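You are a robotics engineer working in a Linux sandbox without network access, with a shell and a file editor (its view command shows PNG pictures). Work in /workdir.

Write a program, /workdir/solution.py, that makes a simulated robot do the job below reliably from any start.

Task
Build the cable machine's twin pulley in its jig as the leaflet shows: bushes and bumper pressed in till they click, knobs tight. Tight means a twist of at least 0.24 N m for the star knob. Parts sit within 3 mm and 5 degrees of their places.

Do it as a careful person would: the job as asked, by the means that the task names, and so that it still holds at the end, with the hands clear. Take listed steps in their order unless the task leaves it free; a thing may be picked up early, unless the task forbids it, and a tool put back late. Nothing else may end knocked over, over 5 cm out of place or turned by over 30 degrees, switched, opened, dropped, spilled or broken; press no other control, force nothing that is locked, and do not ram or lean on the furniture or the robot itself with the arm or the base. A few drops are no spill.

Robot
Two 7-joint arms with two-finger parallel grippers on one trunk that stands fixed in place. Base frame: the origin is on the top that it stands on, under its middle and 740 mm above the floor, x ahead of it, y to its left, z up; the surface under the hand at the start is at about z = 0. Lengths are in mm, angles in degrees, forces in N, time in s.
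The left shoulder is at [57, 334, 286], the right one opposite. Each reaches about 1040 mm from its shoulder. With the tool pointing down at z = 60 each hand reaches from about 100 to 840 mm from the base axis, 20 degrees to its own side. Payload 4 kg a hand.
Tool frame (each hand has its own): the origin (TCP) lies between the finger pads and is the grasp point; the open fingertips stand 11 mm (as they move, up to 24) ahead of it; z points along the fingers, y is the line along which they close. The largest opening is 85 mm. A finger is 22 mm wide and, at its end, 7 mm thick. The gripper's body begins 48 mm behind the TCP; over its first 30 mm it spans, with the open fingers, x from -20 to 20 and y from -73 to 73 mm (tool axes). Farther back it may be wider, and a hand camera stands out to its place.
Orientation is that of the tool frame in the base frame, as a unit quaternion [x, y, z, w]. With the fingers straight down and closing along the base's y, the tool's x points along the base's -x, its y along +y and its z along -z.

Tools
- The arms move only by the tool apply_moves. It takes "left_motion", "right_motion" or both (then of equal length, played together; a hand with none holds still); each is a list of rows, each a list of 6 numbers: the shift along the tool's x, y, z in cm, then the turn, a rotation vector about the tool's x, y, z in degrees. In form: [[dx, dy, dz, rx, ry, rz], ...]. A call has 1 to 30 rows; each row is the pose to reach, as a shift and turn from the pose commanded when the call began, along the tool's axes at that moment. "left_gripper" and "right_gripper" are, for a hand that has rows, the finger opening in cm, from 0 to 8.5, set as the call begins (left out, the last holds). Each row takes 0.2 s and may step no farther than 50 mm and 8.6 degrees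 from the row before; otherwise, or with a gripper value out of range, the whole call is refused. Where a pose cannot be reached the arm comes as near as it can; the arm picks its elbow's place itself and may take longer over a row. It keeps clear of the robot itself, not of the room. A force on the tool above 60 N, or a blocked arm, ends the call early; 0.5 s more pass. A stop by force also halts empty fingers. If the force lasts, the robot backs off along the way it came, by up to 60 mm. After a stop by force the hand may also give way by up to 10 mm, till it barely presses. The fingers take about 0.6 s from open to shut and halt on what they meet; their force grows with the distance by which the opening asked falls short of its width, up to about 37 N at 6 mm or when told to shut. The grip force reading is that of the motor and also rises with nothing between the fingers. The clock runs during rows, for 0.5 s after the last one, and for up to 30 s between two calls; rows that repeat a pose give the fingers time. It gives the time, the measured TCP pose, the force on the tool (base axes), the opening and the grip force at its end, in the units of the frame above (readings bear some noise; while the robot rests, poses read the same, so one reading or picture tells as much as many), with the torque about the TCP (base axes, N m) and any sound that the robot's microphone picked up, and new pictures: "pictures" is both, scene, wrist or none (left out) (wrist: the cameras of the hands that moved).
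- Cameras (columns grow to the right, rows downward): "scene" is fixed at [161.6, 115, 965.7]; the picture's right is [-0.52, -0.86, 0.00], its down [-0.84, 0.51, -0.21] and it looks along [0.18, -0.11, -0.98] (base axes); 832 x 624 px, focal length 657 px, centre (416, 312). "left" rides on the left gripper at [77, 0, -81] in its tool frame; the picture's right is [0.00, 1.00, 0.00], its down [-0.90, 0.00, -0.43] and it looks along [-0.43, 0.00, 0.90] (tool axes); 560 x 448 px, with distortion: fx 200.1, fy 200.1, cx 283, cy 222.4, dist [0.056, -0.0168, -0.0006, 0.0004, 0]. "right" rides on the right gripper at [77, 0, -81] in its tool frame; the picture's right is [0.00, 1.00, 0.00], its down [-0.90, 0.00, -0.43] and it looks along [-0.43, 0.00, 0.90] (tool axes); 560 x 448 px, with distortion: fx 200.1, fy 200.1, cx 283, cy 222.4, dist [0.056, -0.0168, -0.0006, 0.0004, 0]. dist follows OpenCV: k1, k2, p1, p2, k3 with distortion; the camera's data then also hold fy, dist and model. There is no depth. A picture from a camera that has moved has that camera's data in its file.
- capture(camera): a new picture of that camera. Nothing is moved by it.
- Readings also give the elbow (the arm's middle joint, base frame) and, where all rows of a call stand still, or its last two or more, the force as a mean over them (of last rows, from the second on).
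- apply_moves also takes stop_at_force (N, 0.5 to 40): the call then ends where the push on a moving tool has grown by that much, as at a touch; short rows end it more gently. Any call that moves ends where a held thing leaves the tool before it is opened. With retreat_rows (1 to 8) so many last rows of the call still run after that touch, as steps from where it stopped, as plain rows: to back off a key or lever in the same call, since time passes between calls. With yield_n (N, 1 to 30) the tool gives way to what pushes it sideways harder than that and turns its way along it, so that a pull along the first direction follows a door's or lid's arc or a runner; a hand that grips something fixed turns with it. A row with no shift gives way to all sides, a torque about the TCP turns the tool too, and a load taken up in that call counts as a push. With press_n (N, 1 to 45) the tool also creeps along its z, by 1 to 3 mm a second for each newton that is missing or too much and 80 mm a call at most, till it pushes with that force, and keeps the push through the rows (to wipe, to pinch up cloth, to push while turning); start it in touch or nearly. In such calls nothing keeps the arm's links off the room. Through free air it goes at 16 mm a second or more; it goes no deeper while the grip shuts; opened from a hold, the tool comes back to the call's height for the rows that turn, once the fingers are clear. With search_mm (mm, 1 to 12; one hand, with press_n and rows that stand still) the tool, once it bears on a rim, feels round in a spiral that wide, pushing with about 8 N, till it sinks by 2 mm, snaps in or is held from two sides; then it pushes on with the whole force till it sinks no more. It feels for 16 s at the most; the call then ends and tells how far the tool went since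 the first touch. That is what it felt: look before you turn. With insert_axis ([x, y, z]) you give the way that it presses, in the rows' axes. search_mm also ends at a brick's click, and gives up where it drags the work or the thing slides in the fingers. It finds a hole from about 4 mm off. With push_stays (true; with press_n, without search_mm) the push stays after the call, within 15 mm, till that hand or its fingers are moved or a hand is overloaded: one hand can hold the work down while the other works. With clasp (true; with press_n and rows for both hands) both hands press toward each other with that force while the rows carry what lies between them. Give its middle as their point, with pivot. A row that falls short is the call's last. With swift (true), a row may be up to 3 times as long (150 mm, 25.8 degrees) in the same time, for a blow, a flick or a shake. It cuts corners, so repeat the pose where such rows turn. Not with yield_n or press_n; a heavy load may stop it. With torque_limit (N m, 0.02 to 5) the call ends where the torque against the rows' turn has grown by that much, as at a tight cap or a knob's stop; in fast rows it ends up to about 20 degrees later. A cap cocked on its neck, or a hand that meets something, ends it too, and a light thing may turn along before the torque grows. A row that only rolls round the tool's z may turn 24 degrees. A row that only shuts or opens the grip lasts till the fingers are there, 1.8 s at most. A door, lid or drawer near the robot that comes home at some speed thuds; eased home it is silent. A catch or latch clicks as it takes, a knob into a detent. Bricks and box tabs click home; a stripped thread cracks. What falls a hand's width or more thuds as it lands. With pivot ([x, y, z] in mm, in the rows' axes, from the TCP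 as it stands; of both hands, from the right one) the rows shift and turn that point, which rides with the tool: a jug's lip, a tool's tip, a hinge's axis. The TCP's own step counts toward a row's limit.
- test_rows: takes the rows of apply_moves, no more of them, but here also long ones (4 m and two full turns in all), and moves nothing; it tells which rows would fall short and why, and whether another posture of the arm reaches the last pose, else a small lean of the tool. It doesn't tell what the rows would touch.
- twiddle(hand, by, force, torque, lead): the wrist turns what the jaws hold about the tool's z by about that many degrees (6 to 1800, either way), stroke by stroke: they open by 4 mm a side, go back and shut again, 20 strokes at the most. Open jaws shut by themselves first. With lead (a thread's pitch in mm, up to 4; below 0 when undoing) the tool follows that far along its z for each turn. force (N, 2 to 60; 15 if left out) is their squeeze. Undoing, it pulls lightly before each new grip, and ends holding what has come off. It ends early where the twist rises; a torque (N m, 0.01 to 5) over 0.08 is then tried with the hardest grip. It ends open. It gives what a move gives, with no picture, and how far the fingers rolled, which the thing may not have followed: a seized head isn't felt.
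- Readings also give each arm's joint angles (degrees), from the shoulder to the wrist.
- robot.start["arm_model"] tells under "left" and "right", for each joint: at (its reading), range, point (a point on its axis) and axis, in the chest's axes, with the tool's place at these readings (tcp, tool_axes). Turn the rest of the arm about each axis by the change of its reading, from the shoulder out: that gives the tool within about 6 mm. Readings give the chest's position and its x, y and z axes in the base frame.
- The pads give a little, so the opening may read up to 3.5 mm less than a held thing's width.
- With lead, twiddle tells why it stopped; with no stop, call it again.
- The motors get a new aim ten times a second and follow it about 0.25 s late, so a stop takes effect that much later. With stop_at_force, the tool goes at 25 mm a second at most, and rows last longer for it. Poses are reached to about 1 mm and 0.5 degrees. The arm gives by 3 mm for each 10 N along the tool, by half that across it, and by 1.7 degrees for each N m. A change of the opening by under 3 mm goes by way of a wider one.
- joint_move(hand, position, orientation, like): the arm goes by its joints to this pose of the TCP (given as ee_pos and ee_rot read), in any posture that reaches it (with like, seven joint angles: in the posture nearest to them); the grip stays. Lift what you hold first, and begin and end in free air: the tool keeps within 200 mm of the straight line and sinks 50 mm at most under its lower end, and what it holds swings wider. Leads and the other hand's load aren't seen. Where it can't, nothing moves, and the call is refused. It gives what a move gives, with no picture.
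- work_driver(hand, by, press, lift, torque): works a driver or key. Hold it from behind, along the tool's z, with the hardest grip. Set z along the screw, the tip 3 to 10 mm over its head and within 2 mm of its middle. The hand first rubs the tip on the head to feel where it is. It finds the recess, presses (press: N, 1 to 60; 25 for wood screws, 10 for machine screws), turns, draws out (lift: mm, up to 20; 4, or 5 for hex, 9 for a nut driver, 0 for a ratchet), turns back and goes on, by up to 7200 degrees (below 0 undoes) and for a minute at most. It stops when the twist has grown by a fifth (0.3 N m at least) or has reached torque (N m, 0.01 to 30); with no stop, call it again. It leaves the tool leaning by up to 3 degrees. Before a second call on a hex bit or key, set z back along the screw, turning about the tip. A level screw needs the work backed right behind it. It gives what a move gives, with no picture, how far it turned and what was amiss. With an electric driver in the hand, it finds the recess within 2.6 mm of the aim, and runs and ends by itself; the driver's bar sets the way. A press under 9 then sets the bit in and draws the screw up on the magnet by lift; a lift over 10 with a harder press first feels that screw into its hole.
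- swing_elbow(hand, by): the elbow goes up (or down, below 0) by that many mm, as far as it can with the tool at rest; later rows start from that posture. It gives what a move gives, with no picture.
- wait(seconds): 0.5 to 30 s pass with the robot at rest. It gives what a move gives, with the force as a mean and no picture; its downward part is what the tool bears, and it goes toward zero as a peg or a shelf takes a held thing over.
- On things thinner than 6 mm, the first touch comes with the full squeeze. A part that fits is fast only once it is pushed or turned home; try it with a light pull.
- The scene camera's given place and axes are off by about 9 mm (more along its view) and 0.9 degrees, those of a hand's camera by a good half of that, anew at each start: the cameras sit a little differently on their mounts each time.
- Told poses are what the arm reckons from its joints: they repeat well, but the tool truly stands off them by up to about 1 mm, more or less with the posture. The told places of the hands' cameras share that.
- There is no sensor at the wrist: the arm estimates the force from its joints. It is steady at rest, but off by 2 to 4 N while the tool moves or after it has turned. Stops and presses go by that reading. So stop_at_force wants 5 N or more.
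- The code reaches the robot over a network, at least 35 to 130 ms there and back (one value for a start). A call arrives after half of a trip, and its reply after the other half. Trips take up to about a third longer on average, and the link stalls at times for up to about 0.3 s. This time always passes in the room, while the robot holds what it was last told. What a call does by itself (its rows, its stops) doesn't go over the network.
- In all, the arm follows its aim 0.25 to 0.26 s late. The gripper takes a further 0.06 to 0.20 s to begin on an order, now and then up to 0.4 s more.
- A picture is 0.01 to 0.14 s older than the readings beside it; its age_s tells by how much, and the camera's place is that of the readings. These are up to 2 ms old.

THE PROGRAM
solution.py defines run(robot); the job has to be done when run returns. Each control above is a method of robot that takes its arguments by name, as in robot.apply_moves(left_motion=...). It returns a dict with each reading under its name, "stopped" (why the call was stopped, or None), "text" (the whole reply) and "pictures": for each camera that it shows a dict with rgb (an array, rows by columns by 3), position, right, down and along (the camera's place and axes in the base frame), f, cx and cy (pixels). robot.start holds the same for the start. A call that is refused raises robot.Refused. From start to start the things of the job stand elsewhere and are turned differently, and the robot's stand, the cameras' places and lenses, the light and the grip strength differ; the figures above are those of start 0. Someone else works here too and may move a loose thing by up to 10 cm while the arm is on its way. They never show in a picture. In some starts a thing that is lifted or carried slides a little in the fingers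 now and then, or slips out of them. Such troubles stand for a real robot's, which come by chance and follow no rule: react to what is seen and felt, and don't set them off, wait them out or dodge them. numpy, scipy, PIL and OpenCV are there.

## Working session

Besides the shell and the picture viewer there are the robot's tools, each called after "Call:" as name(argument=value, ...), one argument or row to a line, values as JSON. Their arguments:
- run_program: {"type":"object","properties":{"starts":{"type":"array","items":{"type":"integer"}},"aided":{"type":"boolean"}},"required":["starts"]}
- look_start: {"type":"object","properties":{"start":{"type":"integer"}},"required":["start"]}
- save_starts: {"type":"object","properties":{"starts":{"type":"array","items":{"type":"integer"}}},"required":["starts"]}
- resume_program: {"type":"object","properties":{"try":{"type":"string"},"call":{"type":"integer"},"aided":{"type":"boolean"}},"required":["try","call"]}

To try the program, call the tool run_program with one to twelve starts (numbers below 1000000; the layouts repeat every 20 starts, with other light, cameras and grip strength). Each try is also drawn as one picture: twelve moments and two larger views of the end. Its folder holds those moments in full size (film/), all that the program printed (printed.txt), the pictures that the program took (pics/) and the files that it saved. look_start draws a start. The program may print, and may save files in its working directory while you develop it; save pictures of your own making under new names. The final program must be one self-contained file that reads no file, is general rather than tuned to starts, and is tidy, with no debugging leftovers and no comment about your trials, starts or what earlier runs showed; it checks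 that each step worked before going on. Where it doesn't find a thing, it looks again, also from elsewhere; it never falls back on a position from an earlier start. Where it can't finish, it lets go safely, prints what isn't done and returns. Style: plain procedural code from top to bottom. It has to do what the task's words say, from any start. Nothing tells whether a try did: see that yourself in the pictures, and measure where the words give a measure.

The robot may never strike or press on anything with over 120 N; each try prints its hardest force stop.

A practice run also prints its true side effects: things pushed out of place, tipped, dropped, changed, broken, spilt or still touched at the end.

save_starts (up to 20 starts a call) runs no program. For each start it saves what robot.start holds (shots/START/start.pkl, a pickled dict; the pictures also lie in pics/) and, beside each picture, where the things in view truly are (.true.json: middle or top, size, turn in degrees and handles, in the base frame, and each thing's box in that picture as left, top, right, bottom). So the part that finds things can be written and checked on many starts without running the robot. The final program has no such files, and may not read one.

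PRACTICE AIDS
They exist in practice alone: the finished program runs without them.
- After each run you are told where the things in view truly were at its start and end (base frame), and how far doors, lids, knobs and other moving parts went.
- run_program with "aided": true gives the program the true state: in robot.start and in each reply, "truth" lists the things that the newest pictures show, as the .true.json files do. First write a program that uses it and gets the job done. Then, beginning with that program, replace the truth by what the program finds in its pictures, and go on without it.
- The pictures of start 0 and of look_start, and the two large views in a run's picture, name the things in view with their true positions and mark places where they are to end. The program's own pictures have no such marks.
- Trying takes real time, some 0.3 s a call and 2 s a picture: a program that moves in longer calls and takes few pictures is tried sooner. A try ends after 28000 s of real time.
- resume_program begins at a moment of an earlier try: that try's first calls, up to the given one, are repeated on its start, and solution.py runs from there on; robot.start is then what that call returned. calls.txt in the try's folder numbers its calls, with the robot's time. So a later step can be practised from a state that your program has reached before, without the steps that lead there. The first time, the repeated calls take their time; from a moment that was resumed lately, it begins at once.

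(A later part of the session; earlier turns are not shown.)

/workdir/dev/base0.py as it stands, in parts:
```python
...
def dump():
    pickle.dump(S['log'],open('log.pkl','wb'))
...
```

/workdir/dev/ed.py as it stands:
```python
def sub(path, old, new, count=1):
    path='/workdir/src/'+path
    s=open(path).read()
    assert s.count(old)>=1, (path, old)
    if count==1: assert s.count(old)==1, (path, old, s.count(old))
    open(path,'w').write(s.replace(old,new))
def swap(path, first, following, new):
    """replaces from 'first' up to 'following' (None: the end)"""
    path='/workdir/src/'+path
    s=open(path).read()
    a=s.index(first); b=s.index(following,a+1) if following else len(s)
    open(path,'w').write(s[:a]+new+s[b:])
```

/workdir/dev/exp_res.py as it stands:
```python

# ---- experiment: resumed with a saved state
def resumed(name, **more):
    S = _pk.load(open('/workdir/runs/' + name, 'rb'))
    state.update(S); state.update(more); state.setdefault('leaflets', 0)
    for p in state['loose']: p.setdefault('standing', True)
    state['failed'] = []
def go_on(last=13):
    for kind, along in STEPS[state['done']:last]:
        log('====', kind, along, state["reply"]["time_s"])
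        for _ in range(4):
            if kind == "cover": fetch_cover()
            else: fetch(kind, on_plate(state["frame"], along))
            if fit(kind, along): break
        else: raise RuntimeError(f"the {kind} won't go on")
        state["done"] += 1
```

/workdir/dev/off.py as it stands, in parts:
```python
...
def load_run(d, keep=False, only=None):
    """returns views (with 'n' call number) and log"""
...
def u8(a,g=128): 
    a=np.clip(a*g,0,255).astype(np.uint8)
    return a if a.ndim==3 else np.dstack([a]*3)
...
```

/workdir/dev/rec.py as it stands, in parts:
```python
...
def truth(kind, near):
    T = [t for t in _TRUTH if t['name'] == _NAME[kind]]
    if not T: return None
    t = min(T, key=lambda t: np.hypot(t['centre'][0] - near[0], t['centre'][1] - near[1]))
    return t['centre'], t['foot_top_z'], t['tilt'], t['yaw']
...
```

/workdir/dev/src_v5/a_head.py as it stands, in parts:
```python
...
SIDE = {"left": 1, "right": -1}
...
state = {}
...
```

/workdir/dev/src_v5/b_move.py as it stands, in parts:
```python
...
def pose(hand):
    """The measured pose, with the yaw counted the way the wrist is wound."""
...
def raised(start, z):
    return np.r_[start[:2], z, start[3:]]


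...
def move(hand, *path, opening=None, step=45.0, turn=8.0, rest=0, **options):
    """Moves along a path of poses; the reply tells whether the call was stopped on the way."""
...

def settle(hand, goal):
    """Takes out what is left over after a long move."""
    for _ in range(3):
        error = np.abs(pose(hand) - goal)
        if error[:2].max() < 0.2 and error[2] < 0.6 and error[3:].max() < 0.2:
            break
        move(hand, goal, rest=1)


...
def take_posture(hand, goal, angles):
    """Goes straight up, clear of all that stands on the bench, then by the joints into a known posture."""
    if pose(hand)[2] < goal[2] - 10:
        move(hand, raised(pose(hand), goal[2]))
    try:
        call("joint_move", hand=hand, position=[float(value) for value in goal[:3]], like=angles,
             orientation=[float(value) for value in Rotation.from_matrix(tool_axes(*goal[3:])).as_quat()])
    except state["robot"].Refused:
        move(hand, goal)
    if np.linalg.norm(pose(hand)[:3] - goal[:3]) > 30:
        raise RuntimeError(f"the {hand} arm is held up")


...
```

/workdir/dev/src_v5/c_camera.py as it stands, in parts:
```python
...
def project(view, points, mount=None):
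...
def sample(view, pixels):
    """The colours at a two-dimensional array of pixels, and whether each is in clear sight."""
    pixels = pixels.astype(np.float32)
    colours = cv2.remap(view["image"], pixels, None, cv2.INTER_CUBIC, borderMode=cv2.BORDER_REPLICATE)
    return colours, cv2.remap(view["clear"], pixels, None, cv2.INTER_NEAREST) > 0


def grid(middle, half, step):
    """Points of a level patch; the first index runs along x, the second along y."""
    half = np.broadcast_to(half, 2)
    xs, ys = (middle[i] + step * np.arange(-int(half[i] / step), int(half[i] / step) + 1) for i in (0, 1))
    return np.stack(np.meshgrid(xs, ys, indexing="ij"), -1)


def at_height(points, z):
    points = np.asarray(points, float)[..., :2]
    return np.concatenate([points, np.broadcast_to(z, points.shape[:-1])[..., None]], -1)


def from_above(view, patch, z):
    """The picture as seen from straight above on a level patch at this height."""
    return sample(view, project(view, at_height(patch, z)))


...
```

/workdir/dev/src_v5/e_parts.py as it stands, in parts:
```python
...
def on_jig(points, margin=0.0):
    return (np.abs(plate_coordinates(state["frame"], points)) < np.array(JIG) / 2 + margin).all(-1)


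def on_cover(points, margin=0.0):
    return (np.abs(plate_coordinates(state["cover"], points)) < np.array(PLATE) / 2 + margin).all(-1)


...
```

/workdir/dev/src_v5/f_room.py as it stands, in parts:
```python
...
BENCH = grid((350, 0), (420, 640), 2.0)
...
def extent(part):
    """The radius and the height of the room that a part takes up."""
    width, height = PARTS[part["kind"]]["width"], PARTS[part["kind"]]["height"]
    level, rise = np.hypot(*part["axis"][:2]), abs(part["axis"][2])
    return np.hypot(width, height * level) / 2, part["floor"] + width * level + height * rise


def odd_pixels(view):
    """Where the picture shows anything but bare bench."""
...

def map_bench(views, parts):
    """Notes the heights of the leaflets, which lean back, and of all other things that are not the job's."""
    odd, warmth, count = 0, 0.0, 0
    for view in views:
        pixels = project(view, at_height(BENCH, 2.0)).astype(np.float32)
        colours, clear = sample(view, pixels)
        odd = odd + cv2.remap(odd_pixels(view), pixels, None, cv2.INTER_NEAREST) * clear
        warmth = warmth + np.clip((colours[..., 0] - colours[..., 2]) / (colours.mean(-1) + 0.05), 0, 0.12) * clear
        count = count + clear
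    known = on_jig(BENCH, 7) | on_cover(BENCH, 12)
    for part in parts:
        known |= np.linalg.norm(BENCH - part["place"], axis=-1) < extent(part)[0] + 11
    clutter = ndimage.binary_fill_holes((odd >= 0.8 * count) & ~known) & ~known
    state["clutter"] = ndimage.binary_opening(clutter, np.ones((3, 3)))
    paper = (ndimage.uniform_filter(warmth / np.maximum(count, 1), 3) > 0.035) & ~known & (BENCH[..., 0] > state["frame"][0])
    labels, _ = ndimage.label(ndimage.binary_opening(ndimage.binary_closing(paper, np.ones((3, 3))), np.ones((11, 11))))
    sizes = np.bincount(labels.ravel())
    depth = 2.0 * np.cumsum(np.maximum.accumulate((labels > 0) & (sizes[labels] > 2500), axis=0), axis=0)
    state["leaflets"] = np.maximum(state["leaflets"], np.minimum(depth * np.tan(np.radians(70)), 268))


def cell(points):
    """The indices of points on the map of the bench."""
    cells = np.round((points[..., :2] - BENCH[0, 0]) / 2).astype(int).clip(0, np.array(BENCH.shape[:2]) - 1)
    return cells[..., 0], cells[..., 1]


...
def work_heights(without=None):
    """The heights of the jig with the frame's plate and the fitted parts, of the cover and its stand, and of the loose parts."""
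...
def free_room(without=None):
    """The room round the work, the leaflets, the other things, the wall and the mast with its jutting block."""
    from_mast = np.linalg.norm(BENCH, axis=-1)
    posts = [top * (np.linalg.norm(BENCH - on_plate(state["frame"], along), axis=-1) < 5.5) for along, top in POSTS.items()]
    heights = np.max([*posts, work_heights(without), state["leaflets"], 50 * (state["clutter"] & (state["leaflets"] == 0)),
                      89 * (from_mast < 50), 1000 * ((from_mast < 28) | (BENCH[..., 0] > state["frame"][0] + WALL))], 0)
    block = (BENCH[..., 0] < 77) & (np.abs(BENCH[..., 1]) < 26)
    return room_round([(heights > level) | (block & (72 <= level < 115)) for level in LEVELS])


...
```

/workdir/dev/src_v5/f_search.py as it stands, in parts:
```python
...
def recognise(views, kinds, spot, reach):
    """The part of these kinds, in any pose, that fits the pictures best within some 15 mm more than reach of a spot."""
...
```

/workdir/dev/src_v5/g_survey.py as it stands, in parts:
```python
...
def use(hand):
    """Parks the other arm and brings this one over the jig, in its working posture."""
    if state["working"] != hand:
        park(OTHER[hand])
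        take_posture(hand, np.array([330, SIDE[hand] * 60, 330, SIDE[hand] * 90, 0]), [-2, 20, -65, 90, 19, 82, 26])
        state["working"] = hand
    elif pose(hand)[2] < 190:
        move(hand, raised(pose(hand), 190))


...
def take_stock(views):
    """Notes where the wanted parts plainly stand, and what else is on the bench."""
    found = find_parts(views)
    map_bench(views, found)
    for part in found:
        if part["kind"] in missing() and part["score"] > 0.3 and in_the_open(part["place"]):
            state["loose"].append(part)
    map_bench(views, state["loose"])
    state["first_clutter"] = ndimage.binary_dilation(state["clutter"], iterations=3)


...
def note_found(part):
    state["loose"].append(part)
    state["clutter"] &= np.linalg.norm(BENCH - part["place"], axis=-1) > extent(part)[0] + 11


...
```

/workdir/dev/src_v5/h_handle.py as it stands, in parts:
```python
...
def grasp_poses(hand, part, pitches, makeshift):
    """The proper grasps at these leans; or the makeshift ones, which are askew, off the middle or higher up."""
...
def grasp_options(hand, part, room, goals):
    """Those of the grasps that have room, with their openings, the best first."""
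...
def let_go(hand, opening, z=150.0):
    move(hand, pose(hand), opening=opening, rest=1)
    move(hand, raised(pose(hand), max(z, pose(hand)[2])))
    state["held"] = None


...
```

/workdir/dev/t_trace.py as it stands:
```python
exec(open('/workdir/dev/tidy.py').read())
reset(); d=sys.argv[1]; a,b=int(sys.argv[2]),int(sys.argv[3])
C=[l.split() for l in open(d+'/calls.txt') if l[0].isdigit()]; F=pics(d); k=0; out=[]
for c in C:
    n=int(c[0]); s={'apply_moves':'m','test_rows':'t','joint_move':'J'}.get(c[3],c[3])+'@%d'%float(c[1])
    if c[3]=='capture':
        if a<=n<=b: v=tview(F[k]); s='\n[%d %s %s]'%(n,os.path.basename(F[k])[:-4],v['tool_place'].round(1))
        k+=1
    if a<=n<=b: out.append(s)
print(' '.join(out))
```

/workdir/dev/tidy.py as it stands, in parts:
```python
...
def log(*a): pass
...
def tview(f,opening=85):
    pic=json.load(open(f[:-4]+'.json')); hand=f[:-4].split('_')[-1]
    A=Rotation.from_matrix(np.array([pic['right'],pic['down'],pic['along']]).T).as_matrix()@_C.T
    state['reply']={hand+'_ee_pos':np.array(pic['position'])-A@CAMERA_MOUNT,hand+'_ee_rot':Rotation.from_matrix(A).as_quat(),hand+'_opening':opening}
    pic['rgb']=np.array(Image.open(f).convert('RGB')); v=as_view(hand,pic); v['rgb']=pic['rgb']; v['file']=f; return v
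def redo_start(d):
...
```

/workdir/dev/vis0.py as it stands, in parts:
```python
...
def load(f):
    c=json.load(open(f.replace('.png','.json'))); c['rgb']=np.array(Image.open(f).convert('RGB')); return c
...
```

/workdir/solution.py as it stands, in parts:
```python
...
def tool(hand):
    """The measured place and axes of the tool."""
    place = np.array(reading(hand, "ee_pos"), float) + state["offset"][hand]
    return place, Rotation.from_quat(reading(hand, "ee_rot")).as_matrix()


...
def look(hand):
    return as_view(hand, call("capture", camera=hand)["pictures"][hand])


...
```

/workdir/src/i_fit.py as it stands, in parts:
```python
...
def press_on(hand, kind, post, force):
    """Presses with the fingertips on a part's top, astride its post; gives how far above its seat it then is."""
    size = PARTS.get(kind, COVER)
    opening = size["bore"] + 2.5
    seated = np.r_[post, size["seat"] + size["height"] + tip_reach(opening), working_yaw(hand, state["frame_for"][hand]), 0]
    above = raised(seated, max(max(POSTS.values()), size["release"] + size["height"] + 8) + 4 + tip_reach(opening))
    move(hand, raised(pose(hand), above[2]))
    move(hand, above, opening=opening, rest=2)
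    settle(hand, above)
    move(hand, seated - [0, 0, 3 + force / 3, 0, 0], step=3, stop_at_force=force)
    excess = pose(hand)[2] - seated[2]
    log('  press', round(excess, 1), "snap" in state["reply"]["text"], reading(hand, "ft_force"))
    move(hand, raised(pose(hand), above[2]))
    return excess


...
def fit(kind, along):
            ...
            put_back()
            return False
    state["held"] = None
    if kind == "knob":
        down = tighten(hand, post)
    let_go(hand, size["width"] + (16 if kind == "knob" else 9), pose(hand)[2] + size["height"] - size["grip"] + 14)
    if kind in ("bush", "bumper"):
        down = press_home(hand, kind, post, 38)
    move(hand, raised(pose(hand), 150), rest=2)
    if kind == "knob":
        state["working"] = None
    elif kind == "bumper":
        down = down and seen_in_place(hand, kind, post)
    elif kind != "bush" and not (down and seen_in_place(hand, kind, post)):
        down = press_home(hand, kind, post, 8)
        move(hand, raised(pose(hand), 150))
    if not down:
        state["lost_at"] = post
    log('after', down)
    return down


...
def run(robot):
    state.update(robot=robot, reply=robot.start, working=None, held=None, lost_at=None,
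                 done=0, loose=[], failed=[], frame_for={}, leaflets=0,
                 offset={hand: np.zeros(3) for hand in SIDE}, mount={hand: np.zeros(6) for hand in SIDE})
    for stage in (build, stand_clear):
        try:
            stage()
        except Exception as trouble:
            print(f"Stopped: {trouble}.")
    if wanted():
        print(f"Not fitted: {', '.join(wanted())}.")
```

```bash
cd /workdir; grep -H STOPPED runs/018_*/log.txt runs/025_*/log.txt runs/026_*/log.txt runs/028_*/log.txt | cut -c1-210 | head -40; python3 - <<'E'
import pickle,glob
for d in sorted(glob.glob('/workdir/runs/025_*')+glob.glob('/workdir/runs/026_*')):
    L=pickle.load(open(d+'/log.pkl','rb'))
    lines=[l for l in open(d+'/log.txt')]
    if not any('==== bumper' in l for l in lines): continue
    n=int([l for l in lines if '   press' in l][-1].split(']')[0][1:])
    hand=[k for k in L[n][1] if k.endswith('_motion')][0].split('_')[0]
    print(d[-11:],[(round(L[i][2][hand+'_ee_pos'][2]),(L[i][2]['stopped'] or '')[:70] if i>n else '') for i in range(n,n+3)])
E
```

```text
runs/018_start20/log.txt:[240]    STOPPED stopped in row 1 (right hand): the held thing left the tool; the commanded pose is now the measured one
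runs/018_start20/log.txt:[580]    STOPPED stopped in row 2 (right hand): the held thing left the tool; the commanded pose is now the measured one
runs/018_start22/log.txt:[81]    STOPPED stopped in row 7 (left hand): the held thing left the tool; the commanded pose is now the measured one
runs/018_start22/log.txt:[118]    STOPPED stopped in row 24 (left hand): the force on the tool passed its limit at 65 N (the readings are from after the stop); the commanded pose is now the measured one
runs/018_start22/log.txt:[121]    STOPPED stopped in row 5 (left hand): the force on the tool passed its limit at 62 N (the readings are from after the stop); the commanded pose is now the measured one
runs/018_start22/log.txt:[124]    STOPPED stopped in row 6 (left hand): the force on the tool passed its limit at 63 N (the readings are from after the stop); the commanded pose is now the measured one
runs/018_start22/log.txt:[130]    STOPPED stopped in row 3 (left hand): the force on the tool passed its limit at 60 N (the readings are from after the stop); the commanded pose is now the measured one
runs/018_start22/log.txt:[133]    STOPPED stopped in row 3 (left hand): the force on the tool passed its limit at 68 N (the readings are from after the stop); the commanded pose is now the measured one
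runs/018_start22/log.txt:[136]    STOPPED stopped in row 3 (left hand): the force on the tool passed its limit at 60 N (the readings are from after the stop); the commanded pose is now the measured one
runs/018_start23/log.txt:[128]    STOPPED stopped in row 16 (right hand): the held thing left the tool; the commanded pose is now the measured one
runs/018_start23/log.txt:[310]    STOPPED stopped in row 2 (right hand): the held thing left the tool; the commanded pose is now the measured one
runs/018_start23/log.txt:[657]    STOPPED stopped in row 2 (right hand): the held thing left the tool; the commanded pose is now the measured one
runs/018_start24/log.txt:[657]    STOPPED stopped in row 2 (right hand): the held thing left the tool; the commanded pose is now the measured one
runs/018_start26/log.txt:[676]    STOPPED stopped in row 2 (left hand): the held thing left the tool; the commanded pose is now the measured one
runs/018_start28/log.txt:[275]    STOPPED stopped in row 11 (right hand): the held thing left the tool; the commanded pose is now the measured one
runs/018_start28/log.txt:[583]    STOPPED stopped in row 2 (right hand): the held thing left the tool; the commanded pose is now the measured one
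runs/025_start30/log.txt:[543]    STOPPED stopped in row 1 (left hand): the held thing left the tool; the commanded pose is now the measured one
runs/025_start31/log.txt:[108]    STOPPED stopped in row 4 (left hand): the held thing left the tool; the commanded pose is now the measured one
runs/025_start31/log.txt:[574]    STOPPED stopped in row 1 (right hand): the held thing left the tool; the commanded pose is now the measured one
runs/025_start32/log.txt:[186]    STOPPED stopped in row 4 (right hand): the held thing left the tool; the commanded pose is now the measured one
runs/025_start33/log.txt:[291]    STOPPED stopped in row 4 (left hand): the held thing left the tool; the commanded pose is now the measured one
runs/025_start33/log.txt:[553]    STOPPED stopped in row 2 (right hand): the held thing left the tool; the commanded pose is now the measured one
runs/025_start34/log.txt:[598]    STOPPED stopped in row 2 (left hand): the held thing left the tool; the commanded pose is now the measured one
runs/025_start35/log.txt:[628]    STOPPED stopped in row 1 (right hand): the held thing left the tool; the commanded pose is now the measured one
runs/025_start36/log.txt:[168]    STOPPED stopped in row 12 (left hand): the held thing left the tool; the commanded pose is now the measured one
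runs/025_start36/log.txt:[624]    STOPPED stopped in row 1 (left hand): the held thing left the tool; the commanded pose is now the measured one
runs/025_start37/log.txt:[545]    STOPPED stopped in row 2 (left hand): the held thing left the tool; the commanded pose is now the measured one
runs/025_start39/log.txt:[100]    STOPPED stopped in row 1 (right hand): the held thing left the tool; the commanded pose is now the measured one
runs/025_start39/log.txt:[689]    STOPPED stopped in row 2 (right hand): the held thing left the tool; the commanded pose is now the measured one
runs/026_start69/log.txt:[838]    STOPPED stopped in row 2 (left hand): the held thing left the tool; the commanded pose is now the measured one
runs/028_start12/log.txt:[149]    STOPPED stopped in row 1 (left hand): the held thing left the tool; the commanded pose is now the measured one
runs/028_start12/log.txt:[376]    STOPPED stopped in row 8 (left hand): the held thing left the tool; the commanded pose is now the measured one
runs/028_start12/log.txt:[896]    STOPPED stopped in row 7 (right hand): the held thing left the tool; the commanded pose is now the measured one
runs/028_start13/log.txt:[166]    STOPPED stopped in row 3 (right hand): the held thing left the tool; the commanded pose is now the measured one
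runs/028_start14/log.txt:[125]    STOPPED stopped in row 1 (right hand): the held thing left the tool; the commanded pose is now the measured one
runs/028_start14/log.txt:[986]    STOPPED stopped in row 2 (left hand): the held thing left the tool; the commanded pose is now the measured one
runs/028_start16/log.txt:[568]    STOPPED stopped in row 1 (right hand): the held thing left the tool; the commanded pose is now the measured one
runs/028_start17/log.txt:[941]    STOPPED stopped in row 2 (left hand): the held thing left the tool; the commanded pose is now the measured one
runs/028_start17/log.txt:[1033]    STOPPED stopped in row 3 (right hand): the held thing left the tool; the commanded pose is now the measured one
runs/028_start17/log.txt:[1122]    STOPPED stopped in row 1 (right hand): the held thing left the tool; the commanded pose is now the measured one
025_start30 [(96, ''), (97, 'stopped in row 1 (left hand): the held thing left the tool; the comman'), (149, '')]
025_start31 [(96, ''), (97, 'stopped in row 1 (right hand): the held thing left the tool; the comma'), (149, '')]
025_start32 [(97, ''), (108, ''), (150, '')]
025_start33 [(97, ''), (97, ''), (115, 'stopped in row 2 (right hand): the held thing left the tool; the comma')]
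025_start34 [(97, ''), (97, ''), (106, 'stopped in row 2 (left hand): the held thing left the tool; the comman')]
025_start35 [(97, ''), (98, 'stopped in row 1 (right hand): the held thing left the tool; the comma'), (149, '')]
025_start36 [(96, ''), (97, 'stopped in row 1 (left hand): the held thing left the tool; the comman'), (150, '')]
025_start37 [(97, ''), (96, ''), (103, 'stopped in row 2 (left hand): the held thing left the tool; the comman')]
025_start39 [(96, ''), (97, ''), (117, 'stopped in row 2 (right hand): the held thing left the tool; the comma')]
025_start47 [(97, ''), (108, ''), (149, '')]
026_start42 [(97, ''), (109, ''), (150, '')]
026_start48 [(97, ''), (108, ''), (150, '')]
026_start58 [(97, ''), (109, ''), (149, '')]
026_start69 [(97, ''), (97, ''), (108, 'stopped in row 2 (left hand): the held thing left the tool; the comman')]
```

```bash
cd /workdir; python3 dev/t_trace.py runs/030_start103 60 200 | grep -oE '^\[[^]]*\]\]' | tr '\n' ' '; echo; python3 dev/t_trace.py runs/030_start103 470 530
```

```text
[64 079_left [376.2  14.  150.7]] [68 084_left [ 101.7 -169.5   95.1]] [75 092_left [ 102.  -173.    27.1]] [79 096_left [376.5 105.5 117.2]] [88 107_left [375.7 106.2 150.1]] [92 112_left [ 401.4 -132.9   91.7]] [99 119_left [ 399.1 -135.2   23.9]] [103 124_left [375.8  13.5 115. ]] [112 134_left [376.2  12.5 149.7]] [126 150_right [148.8 253.   95. ]] [130 154_right [149.  254.6  25.1]] [137 162_left [260.4 200.6 220.9]] [138 163_right [258.9 -79.2 219.2]] [140 166_left [408.2 201.3 221.2]] [141 167_right [409.  -79.6 221.1]] [143 169_left [408.  392.  221.3]] [144 170_right [ 407.3 -270.   220.9]] [146 172_left [260.5 392.6 220.3]] [147 173_right [ 260.4 -268.6  220.2]] [156 184_right [150.1 256.  110. ]] [165 193_right [219.2 162.1 140.5]]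 [174 202_right [220.6 163.2 140.6]] [178 207_right [154.3 205.4  91.1]] [185 214_right [151.5 242.9  22.3]] [200 231_right [186.4  31.4  92.6]] 
m@842 m@843 m@844 m@846 J@852 J@856 t@857 m@860 
[478 526_left [459.7 231.6  97.2]] m@861 m@862 m@864 m@865 
[483 531_left [459.9 229.9  27.3]] m@867 t@867 m@869 m@870 m@871 m@872 m@874 m@875 m@876 m@878 J@882 J@884 m@886 
[497 545_left [259.9 202.2 220.5]] 
[498 546_right [261.4 -78.4 221.3]] m@888 
[500 548_left [407.5 202.3 220.8]] 
[501 549_right [408.2 -80.1 220.4]] m@890 
[503 551_left [406.2 391.9 219.6]] 
[504 552_right [ 406.8 -269.7  220.5]] m@892 
[506 554_left [260.6 390.7 220.6]] 
[507 555_right [ 260.5 -268.4  220.1]] m@900 J@903 m@905 J@912 t@912 m@915 
[514 563_left [499.7 187.4 140.8]] t@915 m@919 
[517 566_left [498.6 188.7 140.6]] t@919 m@924 
[520 569_left [498.1 187.4 140.6]] m@934 J@944 J@946
```

View /workdir/runs/030_start103/film.png

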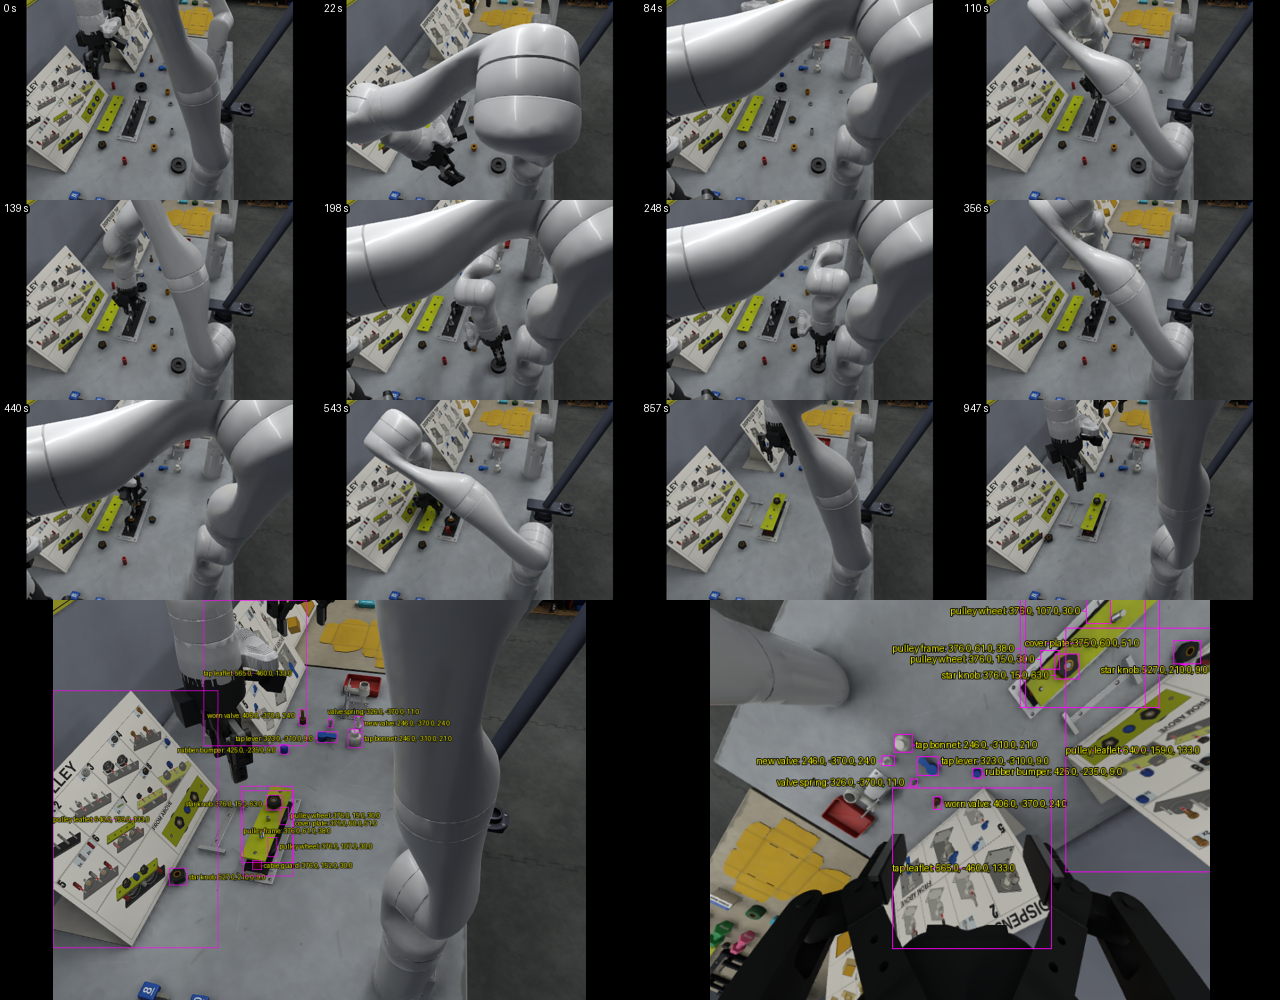

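```bash
cd /workdir; cat > dev/t_103.py <<'E'
exec(open('/workdir/dev/tidy.py').read())
d='runs/030_start103'; F=redo_start(d); first=state['leaflets'].copy()
def V(a,b,o=85): return [tview(f,o) for f in F if a<=int(os.path.basename(f).split('_')[0])<=b]
map_bench(V(162,173),state['loose'])
state['done']=11; state['loose']=[p for p in state['loose'] if p['kind']=='bumper']
views=V(545,555); map_bench(views,state['loose'])
close=V(563,569,60); part=recognise(close,['knob'],np.array([527.,210]),0); print(part); note_found(part)
pickle.dump({k:v for k,v in state.items() if k!='held'},open('dev/s103.pkl','wb'))
patch=grid((530,200),(80,110),0.25); im=u8(from_above(close[0],patch,0)[0]); tiles=[]
for Lf in (first,state['leaflets']):
    t=im.copy(); i,j=cell(patch)
    for m,c in ((Lf[i,j]>0,(255,0,0)),(state['clutter'][i,j],(0,0,255))): t[m&~ndimage.binary_erosion(m,iterations=2)]=c
    tiles.append(t[::-1,::-1])
Image.fromarray(np.hstack(tiles)).save('v/s103.png')
E
time python3 dev/t_103.py
```

```text
{'kind': 'knob', 'place': array([525.8, 209.4]), 'floor': 0, 'axis': array([0., 0., 1.]), 'standing': True, 'score': 0.5663343279549246}
real	0m26.633s
user	0m27.307s
sys	0m2.022s
```

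View /workdir/v/s103.png

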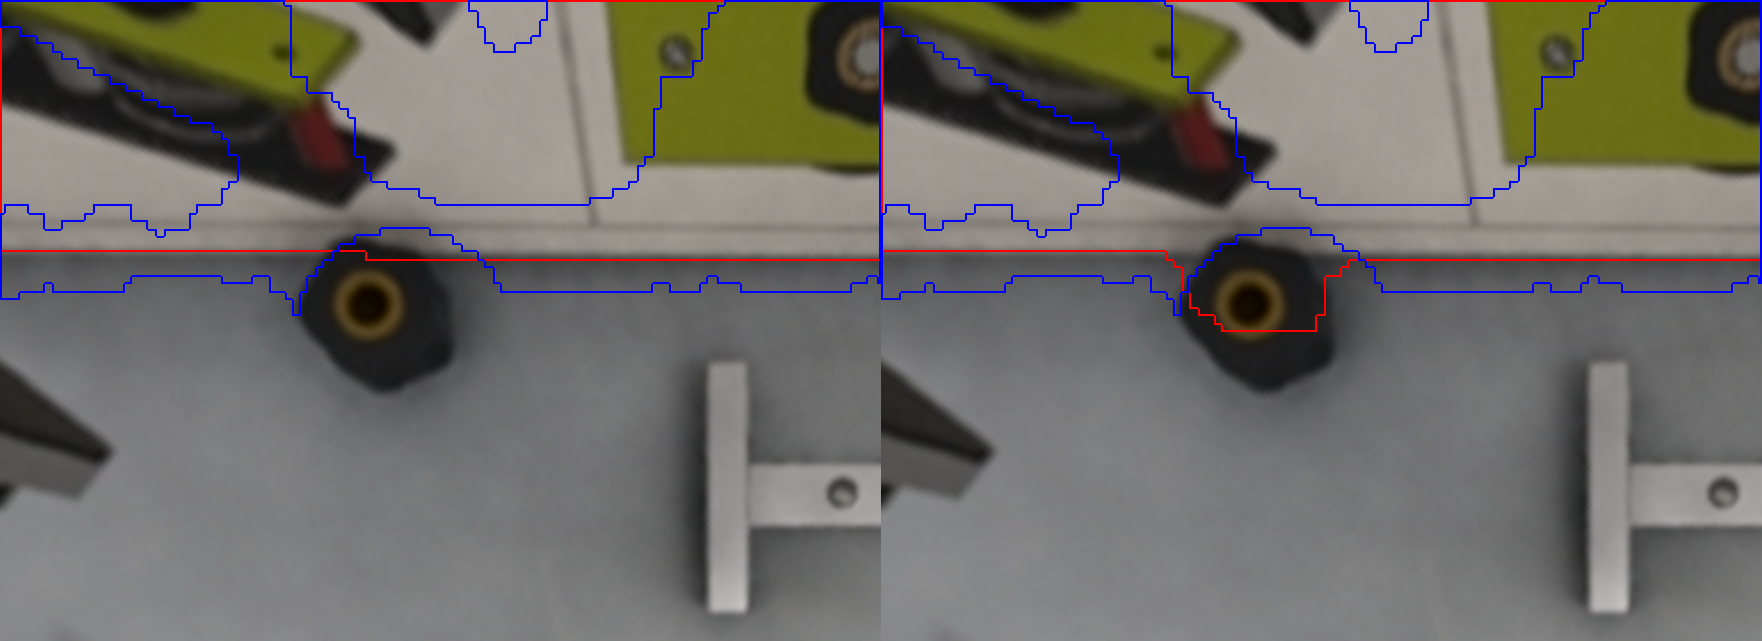

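```bash
cd /workdir; cat > /tmp/e.py <<'E'
exec(open('/workdir/dev/ed.py').read())
swap('f_room.py','def map_bench(views, parts):','def cell(points):','''def bench_mean(views, measure):
    """The mean, over the views that see it, of a measure of the picture at each point of the bench."""
    total, count = 0.0, 0
    for view in views:
        pixels = project(view, at_height(BENCH, 2.0)).astype(np.float32)
        clear = sample(view, pixels)[1]
        total = total + cv2.remap(measure(view), pixels, None, cv2.INTER_NEAREST) * clear
        count = count + clear
    return total, count


''')
E
python3 - <<'E'
exec(open('/workdir/dev/ed.py').read())
swap('f_room.py','def map_bench(views, parts):','def cell(points):','''def taken_by_work(parts):
    """Where on the bench the jig, the cover and these parts show."""
    taken = on_jig(BENCH, 7) | on_cover(BENCH, 12)
    for part in parts:
        taken |= np.linalg.norm(BENCH - part["place"], axis=-1) < extent(part)[0] + 11
    return taken


def map_clutter(views):
    """Notes where there are things that are not the job's."""
    odd, count, taken = 0, 0, taken_by_work(state["loose"])
    for view in views:
        pixels = project(view, at_height(BENCH, 2.0)).astype(np.float32)
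        clear = sample(view, pixels)[1]
        odd, count = odd + cv2.remap(odd_pixels(view), pixels, None, cv2.INTER_NEAREST) * clear, count + clear
    clutter = ndimage.binary_fill_holes((odd >= 0.8 * count) & ~taken) & ~taken
    state["clutter"] = ndimage.binary_opening(clutter, np.ones((3, 3)))


def map_leaflets(views, parts):
    """Notes the heights of the leaflets, which are of a warmer grey than the bench and lean back."""
    warmth, count = 0.0, 0
    for view in views:
        colours, clear = from_above(view, BENCH, 2.0)
        warmth = warmth + np.clip((colours[..., 0] - colours[..., 2]) / (colours.mean(-1) + 0.05), 0, 0.12) * clear
        count = count + clear
    paper = ndimage.uniform_filter(warmth / np.maximum(count, 1), 3) > 0.035
    paper &= ~taken_by_work(parts) & (BENCH[..., 0] > state["frame"][0])
    labels, _ = ndimage.label(ndimage.binary_opening(ndimage.binary_closing(paper, np.ones((3, 3))), np.ones((11, 11))))
    sizes = np.bincount(labels.ravel())
    depth = 2.0 * np.cumsum(np.maximum.accumulate((labels > 0) & (sizes[labels] > 2500), axis=0), axis=0)
    state["leaflets"] = np.minimum(depth * np.tan(np.radians(70)), 268)


''')
sub('f_room.py','''    heights = np.max([*posts, work_heights(without), state["leaflets"], 50 * (state["clutter"] & (state["leaflets"] == 0)),
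''','''    others = state["clutter"] & (ndimage.maximum_filter(state["leaflets"], 15) == 0)
    heights = np.max([*posts, work_heights(without), state["leaflets"], 50 * others,
''')
sub('g_survey.py','''    map_bench(views, found)
''','''    map_leaflets(views, found)
''')
sub('g_survey.py','''    map_bench(views, state["loose"])
    state["first_clutter"]''','''    map_leaflets(views, state["loose"])
    map_clutter(views)
    state["first_clutter"]''')
sub('g_survey.py','''    map_bench(views, state["loose"])
''','''    map_clutter(views)
''')
sub('i_fit.py','''frame_for={}, leaflets=0,''','''frame_for={},''')
# lifts
sub('b_move.py','''def settle(hand, goal):''','''def rise(hand, z, **options):
    """Goes straight up to at least this height; a call may end early as the fingers come off something."""
    for _ in range(3):
        if pose(hand)[2] < z - 3:
            move(hand, raised(pose(hand), z), **options)


def settle(hand, goal):''')
sub('b_move.py','''    if pose(hand)[2] < goal[2] - 10:
        move(hand, raised(pose(hand), goal[2]))
''','''    rise(hand, goal[2] - 5)
''')
sub('g_survey.py','''    elif pose(hand)[2] < 190:
        move(hand, raised(pose(hand), 190))
''','''    rise(hand, 190)
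''')
sub('h_handle.py','''    move(hand, raised(pose(hand), max(z, pose(hand)[2])))
''','''    rise(hand, z)
''')
sub('i_fit.py','''    move(hand, raised(pose(hand), above[2]))
''','''    rise(hand, above[2])
''',2)
sub('i_fit.py','''    move(hand, raised(pose(hand), 150), rest=2)
''','''    rise(hand, 150, rest=2)
''')
sub('i_fit.py','''        move(hand, raised(pose(hand), 150))
''','''        rise(hand, 150)
''')
E
grep -n "raised(pose" src/*.py; grep -n "rise" src/*.py | grep -v "rise(" | cut -c1-170
```

```text
src/b_move.py:123:            move(hand, raised(pose(hand), z), **options)
src/h_handle.py:379:        move(hand, raised(pose(hand), goal[2] + 80), step=20)
src/i_fit.py:175:        move(hand, raised(pose(hand), aim[2] + 20), step=8)
src/i_fit.py:224:        move(hand, raised(pose(hand), 20), step=5, stop_at_force=5)
src/f_room.py:12:    level, rise = np.hypot(*part["axis"][:2]), abs(part["axis"][2])
src/f_room.py:13:    return np.hypot(width, height * level) / 2, part["floor"] + width * level + height * rise
src/f_search.py:20:        facing = sum((rise * out - spread * axis) @ eye > 0.05 for rise, spread in beside)
src/h_handle.py:67:def backed_off(goal, rise):
src/h_handle.py:70:    return goal + np.r_[way * rise / way[2], 0, 0]
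src/h_handle.py:85:    return [grasp_pose(part, yaw, pitch) + np.r_[about_z(yaw) @ [aside, 0, rise], 0, 0]
src/h_handle.py:87:            for aside in (0, -6, 6) for rise in (0, 2.5, 5, 10, 15, 22) if rise <= spare]
```

```bash
cd /workdir; sed -i 's/\brise(hand/lift_to(hand/' src/*.py; grep -n "lift_to" src/*.py | cut -c1-120; cat > dev/t_103.py <<'E'
exec(open('/workdir/dev/tidy.py').read())
d='runs/030_start103'; F=redo_start(d)
def V(a,b,o=85): return [tview(f,o) for f in F if a<=int(os.path.basename(f).split('_')[0])<=b]
state['done']=11; state['loose']=[p for p in state['loose'] if p['kind']=='bumper']
views=V(545,555); map_clutter(views)
close=V(563,569,60); part=recognise(close,['knob'],np.array([527.,210]),0); print(part); note_found(part)
pickle.dump({k:v for k,v in state.items() if k!='held'},open('runs/030_start103/state_520.pkl','wb'))
def show(part):
    room=free_room(part)
    for pitches,ms in [([0], False), ([15, -15, 28, -25], False), ([0], True), ([42, 55], False)]:
        for hand in SIDE:
            O=grasp_options(hand,part,room,grasp_poses(hand,part,pitches,ms)); print(pitches,ms,hand,len(O),O[:1])
show(part)
views,L=load_run('runs/028_start16',only=lambda i:i<30); S=pickle.load(open('runs/028_start16/state_840.pkl','rb')); state.update(S)
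cov=state['cover']; state['cover']=state['stand']; map_leaflets(views[2:10],[]); state['cover']=cov
show([p for p in state['loose'] if p['kind']=='knob'][-1])
E
time python3 dev/t_103.py
```

```text
src/b_move.py:119:def lift_to(hand, z, **options):
src/b_move.py:152:    lift_to(hand, goal[2] - 5)
src/g_survey.py:11:    lift_to(hand, 190)
src/h_handle.py:147:    lift_to(hand, z)
src/i_fit.py:58:    lift_to(hand, above[2])
src/i_fit.py:64:    lift_to(hand, above[2])
src/i_fit.py:185:    lift_to(hand, 150, rest=2)
src/i_fit.py:192:        lift_to(hand, 150)
{'kind': 'knob', 'place': array([525.8, 209.4]), 'floor': 0, 'axis': array([0., 0., 1.]), 'standing': True, 'score': 0.5663343279549246}
[0] False left 0 []
[0] False right 4 [(array([525.8 , 209.4 ,  26.75, -12.78,   0.  ]), np.float64(48.0))]
[15, -15, 28, -25] False left 1 [(array([519.97, 209.9 ,  28.13, 175.12,  28.  ]), np.float64(48.0))]
[15, -15, 28, -25] False right 1 [(array([524.01, 209.55,  27.79,  -4.78, -15.  ]), np.float64(48.0))]
[0] True left 19 [(array([520.01, 207.84,  26.75,  15.12,   0.  ]), np.float64(48.0))]
[0] True right 34 [(array([525.8 , 209.4 ,  26.75, -12.78,   0.  ]), np.float64(48.0))]
[42, 55] False left 7 [(array([515.  , 205.66,  27.01, 199.12,  42.  ]), np.float64(48.0))]
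[42, 55] False right 6 [(array([ 511.08,  203.09,   24.63, -156.78,   55.  ]), np.float64(48.0))]
[0] False left 0 []
[0] False right 0 []
[15, -15, 28, -25] False left 0 []
[15, -15, 28, -25] False right 0 []
[0] True left 6 [(array([ 558.43, -146.38,   26.75,   34.71,    0.  ]), np.float64(40.0))]
[0] True right 0 []
[42, 55] False left 1 [(array([ 550.87, -152.98,   24.63,  218.71,   55.  ]), np.float64(48.0))]
[42, 55] False right 1 [(array([ 551.59, -153.81,   24.63, -137.33,   55.  ]), np.float64(40.0))]
real	0m27.013s
user	0m27.733s
sys	0m1.771s
```

```bash
cd /workdir; (cat src/*.py dev/rec.py dev/exp_res.py; cat <<'E'
def build():
    resumed('030_start103/state_520.pkl', working='left', lost_at=np.array([376.0, 106.0]))
    for hand in SIDE:
        view = look(hand); state["offset"][hand] += view["tool_place"] - tool(hand)[0]
    log('knob is at', truth('knob', [527, 210]))
    go_on(13)
E
) > solution.py; python3 -m py_compile solution.py
```

```text
(no output)
```

Call:
resume_program(
  try="030_start103",
  call=519,
  aided=true,
)

```text
start 103: the program ran to its end; ended at 925 s after 2 calls; force stops 0; side effects: none; picture: runs/031_start103/film.png
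truly, at the start (base frame, mm): short spacer middle [236.0, -56.0, 5.0], turned -31.0 degrees; pulley wheel middle [149.0, 254.0, 10.0], turned -78.0 degrees; cable guard middle [348.0, 284.0, 20.0], turned -83.0 degrees; pulley wheel middle [401.0, -135.0, 10.0], turned -146.0 degrees; cable guard middle [537.0, -106.0, 20.0], turned 40.0 degrees; long spacer middle [199.0, 113.0, 20.0], turned -68.0 degrees; cover plate middle [486.0, 60.0, 15.0], turned -90.0 degrees; brass bush middle [254.0, 203.0, 14.0], turned 2.0 degrees; star knob middle [460.0, 230.0, 9.0], turned -173.0 degrees; brass bush middle [263.0, -121.0, 14.0], turned -153.0 degrees; star knob middle [296.0, 61.0, 9.0], turned -81.0 degrees; rubber bumper middle [425.0, -235.0, 9.0], turned 132.0 degrees; pulley leaflet middle [640.0, 159.0, 133.0], turned -91.0 degrees; pulley frame middle [376.0, 60.0, 38.0], turned -90.0 degrees; tap leaflet middle [565.0, -460.0, 133.0], turned -90.0 degrees; worn valve middle [406.0, -370.0, 24.0], turned -90.0 degrees
truly, at the end (base frame, mm): pulley wheel middle [376.0, 107.0, 30.0], turned -41.0 degrees; cable guard middle [376.0, 152.0, 30.0], turned -81.0 degrees; pulley wheel middle [376.0, 15.0, 30.0], turned -144.0 degrees; long spacer middle [376.0, 61.0, 30.0], turned -63.0 degrees; cover plate middle [375.0, 60.0, 51.0], turned -90.0 degrees; star knob middle [527.0, 210.0, 9.0], turned 167.0 degrees; star knob middle [376.0, 15.0, 63.0], turned 178.0 degrees; rubber bumper middle [425.0, -235.0, 9.0], turned 132.0 degrees; pulley leaflet middle [640.0, 159.0, 133.0], turned -91.0 degrees; pulley frame middle [376.0, 61.0, 38.0], turned -90.0 degrees; locker eight key middle [464.0, 440.0, 6.0], turned -92.0 degrees; locker ten key middle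 [374.0, 440.0, 6.0], turned -85.0 degrees; scrap tray middle [266.0, -585.0, 13.0], turned -90.0 degrees; tap leaflet middle [565.0, -460.0, 133.0], turned -90.0 degrees; valve spring middle [326.0, -370.0, 11.0], turned -90.0 degrees; worn valve middle [406.0, -370.0, 24.0], turned -90.0 degrees
Stopped: 'right_ee_pos'.
Stopped: 'left_joint angles'.
Not fitted: knob, bumper.
```

```bash
cd /workdir; sed -i "s/^    resumed('030_start103/    call('wait', seconds=0.5); resumed('030_start103/" solution.py; tail -7 solution.py
```

```text
        state["done"] += 1
def build():
    call('wait', seconds=0.5); resumed('030_start103/state_520.pkl', working='left', lost_at=np.array([376.0, 106.0]))
    for hand in SIDE:
        view = look(hand); state["offset"][hand] += view["tool_place"] - tool(hand)[0]
    log('knob is at', truth('knob', [527, 210]))
    go_on(13)
```

Call:
resume_program(
  try="030_start103",
  call=519,
  aided=true,
)

```text
start 103: the program ran to its end; ended at 926 s after 3 calls; force stops 0; side effects: none; picture: runs/032_start103/film.png
truly, at the start (base frame, mm): short spacer middle [236.0, -56.0, 5.0], turned -31.0 degrees; pulley wheel middle [149.0, 254.0, 10.0], turned -78.0 degrees; cable guard middle [348.0, 284.0, 20.0], turned -83.0 degrees; pulley wheel middle [401.0, -135.0, 10.0], turned -146.0 degrees; cable guard middle [537.0, -106.0, 20.0], turned 40.0 degrees; long spacer middle [199.0, 113.0, 20.0], turned -68.0 degrees; cover plate middle [486.0, 60.0, 15.0], turned -90.0 degrees; brass bush middle [254.0, 203.0, 14.0], turned 2.0 degrees; star knob middle [460.0, 230.0, 9.0], turned -173.0 degrees; brass bush middle [263.0, -121.0, 14.0], turned -153.0 degrees; star knob middle [296.0, 61.0, 9.0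], turned -81.0 degrees; rubber bumper middle [425.0, -235.0, 9.0], turned 132.0 degrees; pulley leaflet middle [640.0, 159.0, 133.0], turned -91.0 degrees; pulley frame middle [376.0, 60.0, 38.0], turned -90.0 degrees; tap leaflet middle [565.0, -460.0, 133.0], turned -90.0 degrees; worn valve middle [406.0, -370.0, 24.0], turned -90.0 degrees
truly, at the end (base frame, mm): pulley wheel middle [376.0, 107.0, 30.0], turned -41.0 degrees; cable guard middle [376.0, 152.0, 30.0], turned -81.0 degrees; pulley wheel middle [376.0, 15.0, 30.0], turned -144.0 degrees; long spacer middle [376.0, 61.0, 30.0], turned -63.0 degrees; cover plate middle [375.0, 60.0, 51.0], turned -90.0 degrees; star knob middle [527.0, 210.0, 9.0], turned 167.0 degrees; star knob middle [376.0, 15.0, 63.0], turned 178.0 degrees; rubber bumper middle [425.0, -235.0, 9.0], turned 132.0 degrees; pulley leaflet middle [640.0, 159.0, 133.0], turned -91.0 degrees; pulley frame middle [376.0, 61.0, 38.0], turned -90.0 degrees; locker eight key middle [464.0, 440.0, 6.0], turned -92.0 degrees; locker ten key middle [374.0, 440.0, 6.0], turned -85.0 degrees; scrap tray middle [266.0, -585.0, 13.0], turned -90.0 degrees; tap leaflet middle [565.0, -460.0, 133.0], turned -90.0 degrees; valve spring middle [326.0, -370.0, 11.0], turned -90.0 degrees; worn valve middle [406.0, -370.0, 24.0], turned -90.0 degrees
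Stopped: 'right_ee_pos'.
Stopped: 'left_joint angles'.
Not fitted: knob, bumper.
```

```bash
cd /workdir; cut -c1-220 runs/032_start103/log.txt
```

```text
cut: runs/032_start103/log.txt: No such file or directory
```

```bash
cd /workdir; python3 - <<'E'
import pickle
p='/workdir/runs/030_start103/state_520.pkl'; S=pickle.load(open(p,'rb')); S.pop('reply',None); print(sorted(S), S['offset']); pickle.dump(S,open(p,'wb'))
E
```

```text
['bleed', 'clutter', 'cover', 'done', 'failed', 'first_clutter', 'frame', 'frame_for', 'leaflets', 'loose', 'lost_at', 'mount', 'offset', 'stand', 'working'] {'left': array([0., 0., 0.]), 'right': array([0., 0., 0.])}
```

Call:
resume_program(
  try="030_start103",
  call=519,
  aided=true,
)

```text
start 103: the program ran to its end; ended at 1757 s after 419 calls; force stops 0; side effects: none; picture: runs/033_start103/film.png
truly, at the start (base frame, mm): short spacer middle [236.0, -56.0, 5.0], turned -31.0 degrees; pulley wheel middle [149.0, 254.0, 10.0], turned -78.0 degrees; cable guard middle [348.0, 284.0, 20.0], turned -83.0 degrees; pulley wheel middle [401.0, -135.0, 10.0], turned -146.0 degrees; cable guard middle [537.0, -106.0, 20.0], turned 40.0 degrees; long spacer middle [199.0, 113.0, 20.0], turned -68.0 degrees; cover plate middle [486.0, 60.0, 15.0], turned -90.0 degrees; brass bush middle [254.0, 203.0, 14.0], turned 2.0 degrees; star knob middle [460.0, 230.0, 9.0], turned -173.0 degrees; brass bush middle [263.0, -121.0, 14.0], turned -153.0 degrees; star knob middle [296.0, 61.0, 9.0], turned -81.0 degrees; rubber bumper middle [425.0, -235.0, 9.0], turned 132.0 degrees; pulley leaflet middle [640.0, 159.0, 133.0], turned -91.0 degrees; pulley frame middle [376.0, 60.0, 38.0], turned -90.0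 degrees; tap leaflet middle [565.0, -460.0, 133.0], turned -90.0 degrees; worn valve middle [406.0, -370.0, 24.0], turned -90.0 degrees
truly, at the end (base frame, mm): pulley wheel middle [376.0, 107.0, 30.0], turned -41.0 degrees; cable guard middle [376.0, 152.0, 29.0], turned -81.0 degrees; pulley wheel middle [376.0, 15.0, 30.0], turned -144.0 degrees; cover plate middle [376.0, 60.0, 51.0], turned -90.0 degrees; star knob middle [376.0, 107.0, 63.0], turned 48.0 degrees; star knob middle [376.0, 15.0, 63.0], turned 178.0 degrees; rubber bumper middle [376.0, 61.0, 64.0], turned -157.0 degrees; tap lever middle [323.0, -310.0, 9.0], turned -90.0 degrees; tap bonnet middle [246.0, -310.0, 21.0], turned -90.0 degrees; worn valve middle [406.0, -370.0, 24.0], turned -90.0 degrees; pulley frame middle [376.0, 61.0, 38.0], turned -90.0 degrees; valve spring middle [326.0, -370.0, 11.0], turned -90.0 degrees; pulley leaflet middle [640.0, 159.0, 133.0], turned -91.0 degrees; new valve middle [246.0, -370.0, 24.0], turned -90.0 degrees; tap leaflet middle [565.0, -460.0, 133.0], turned -90.0 degrees; locker ten key middle [374.0, 440.0, 6.0], turned -85.0 degrees
The knob is tight at 0.32 N m.
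Stopped: the bumper won't go on.
Not fitted: bumper.
```

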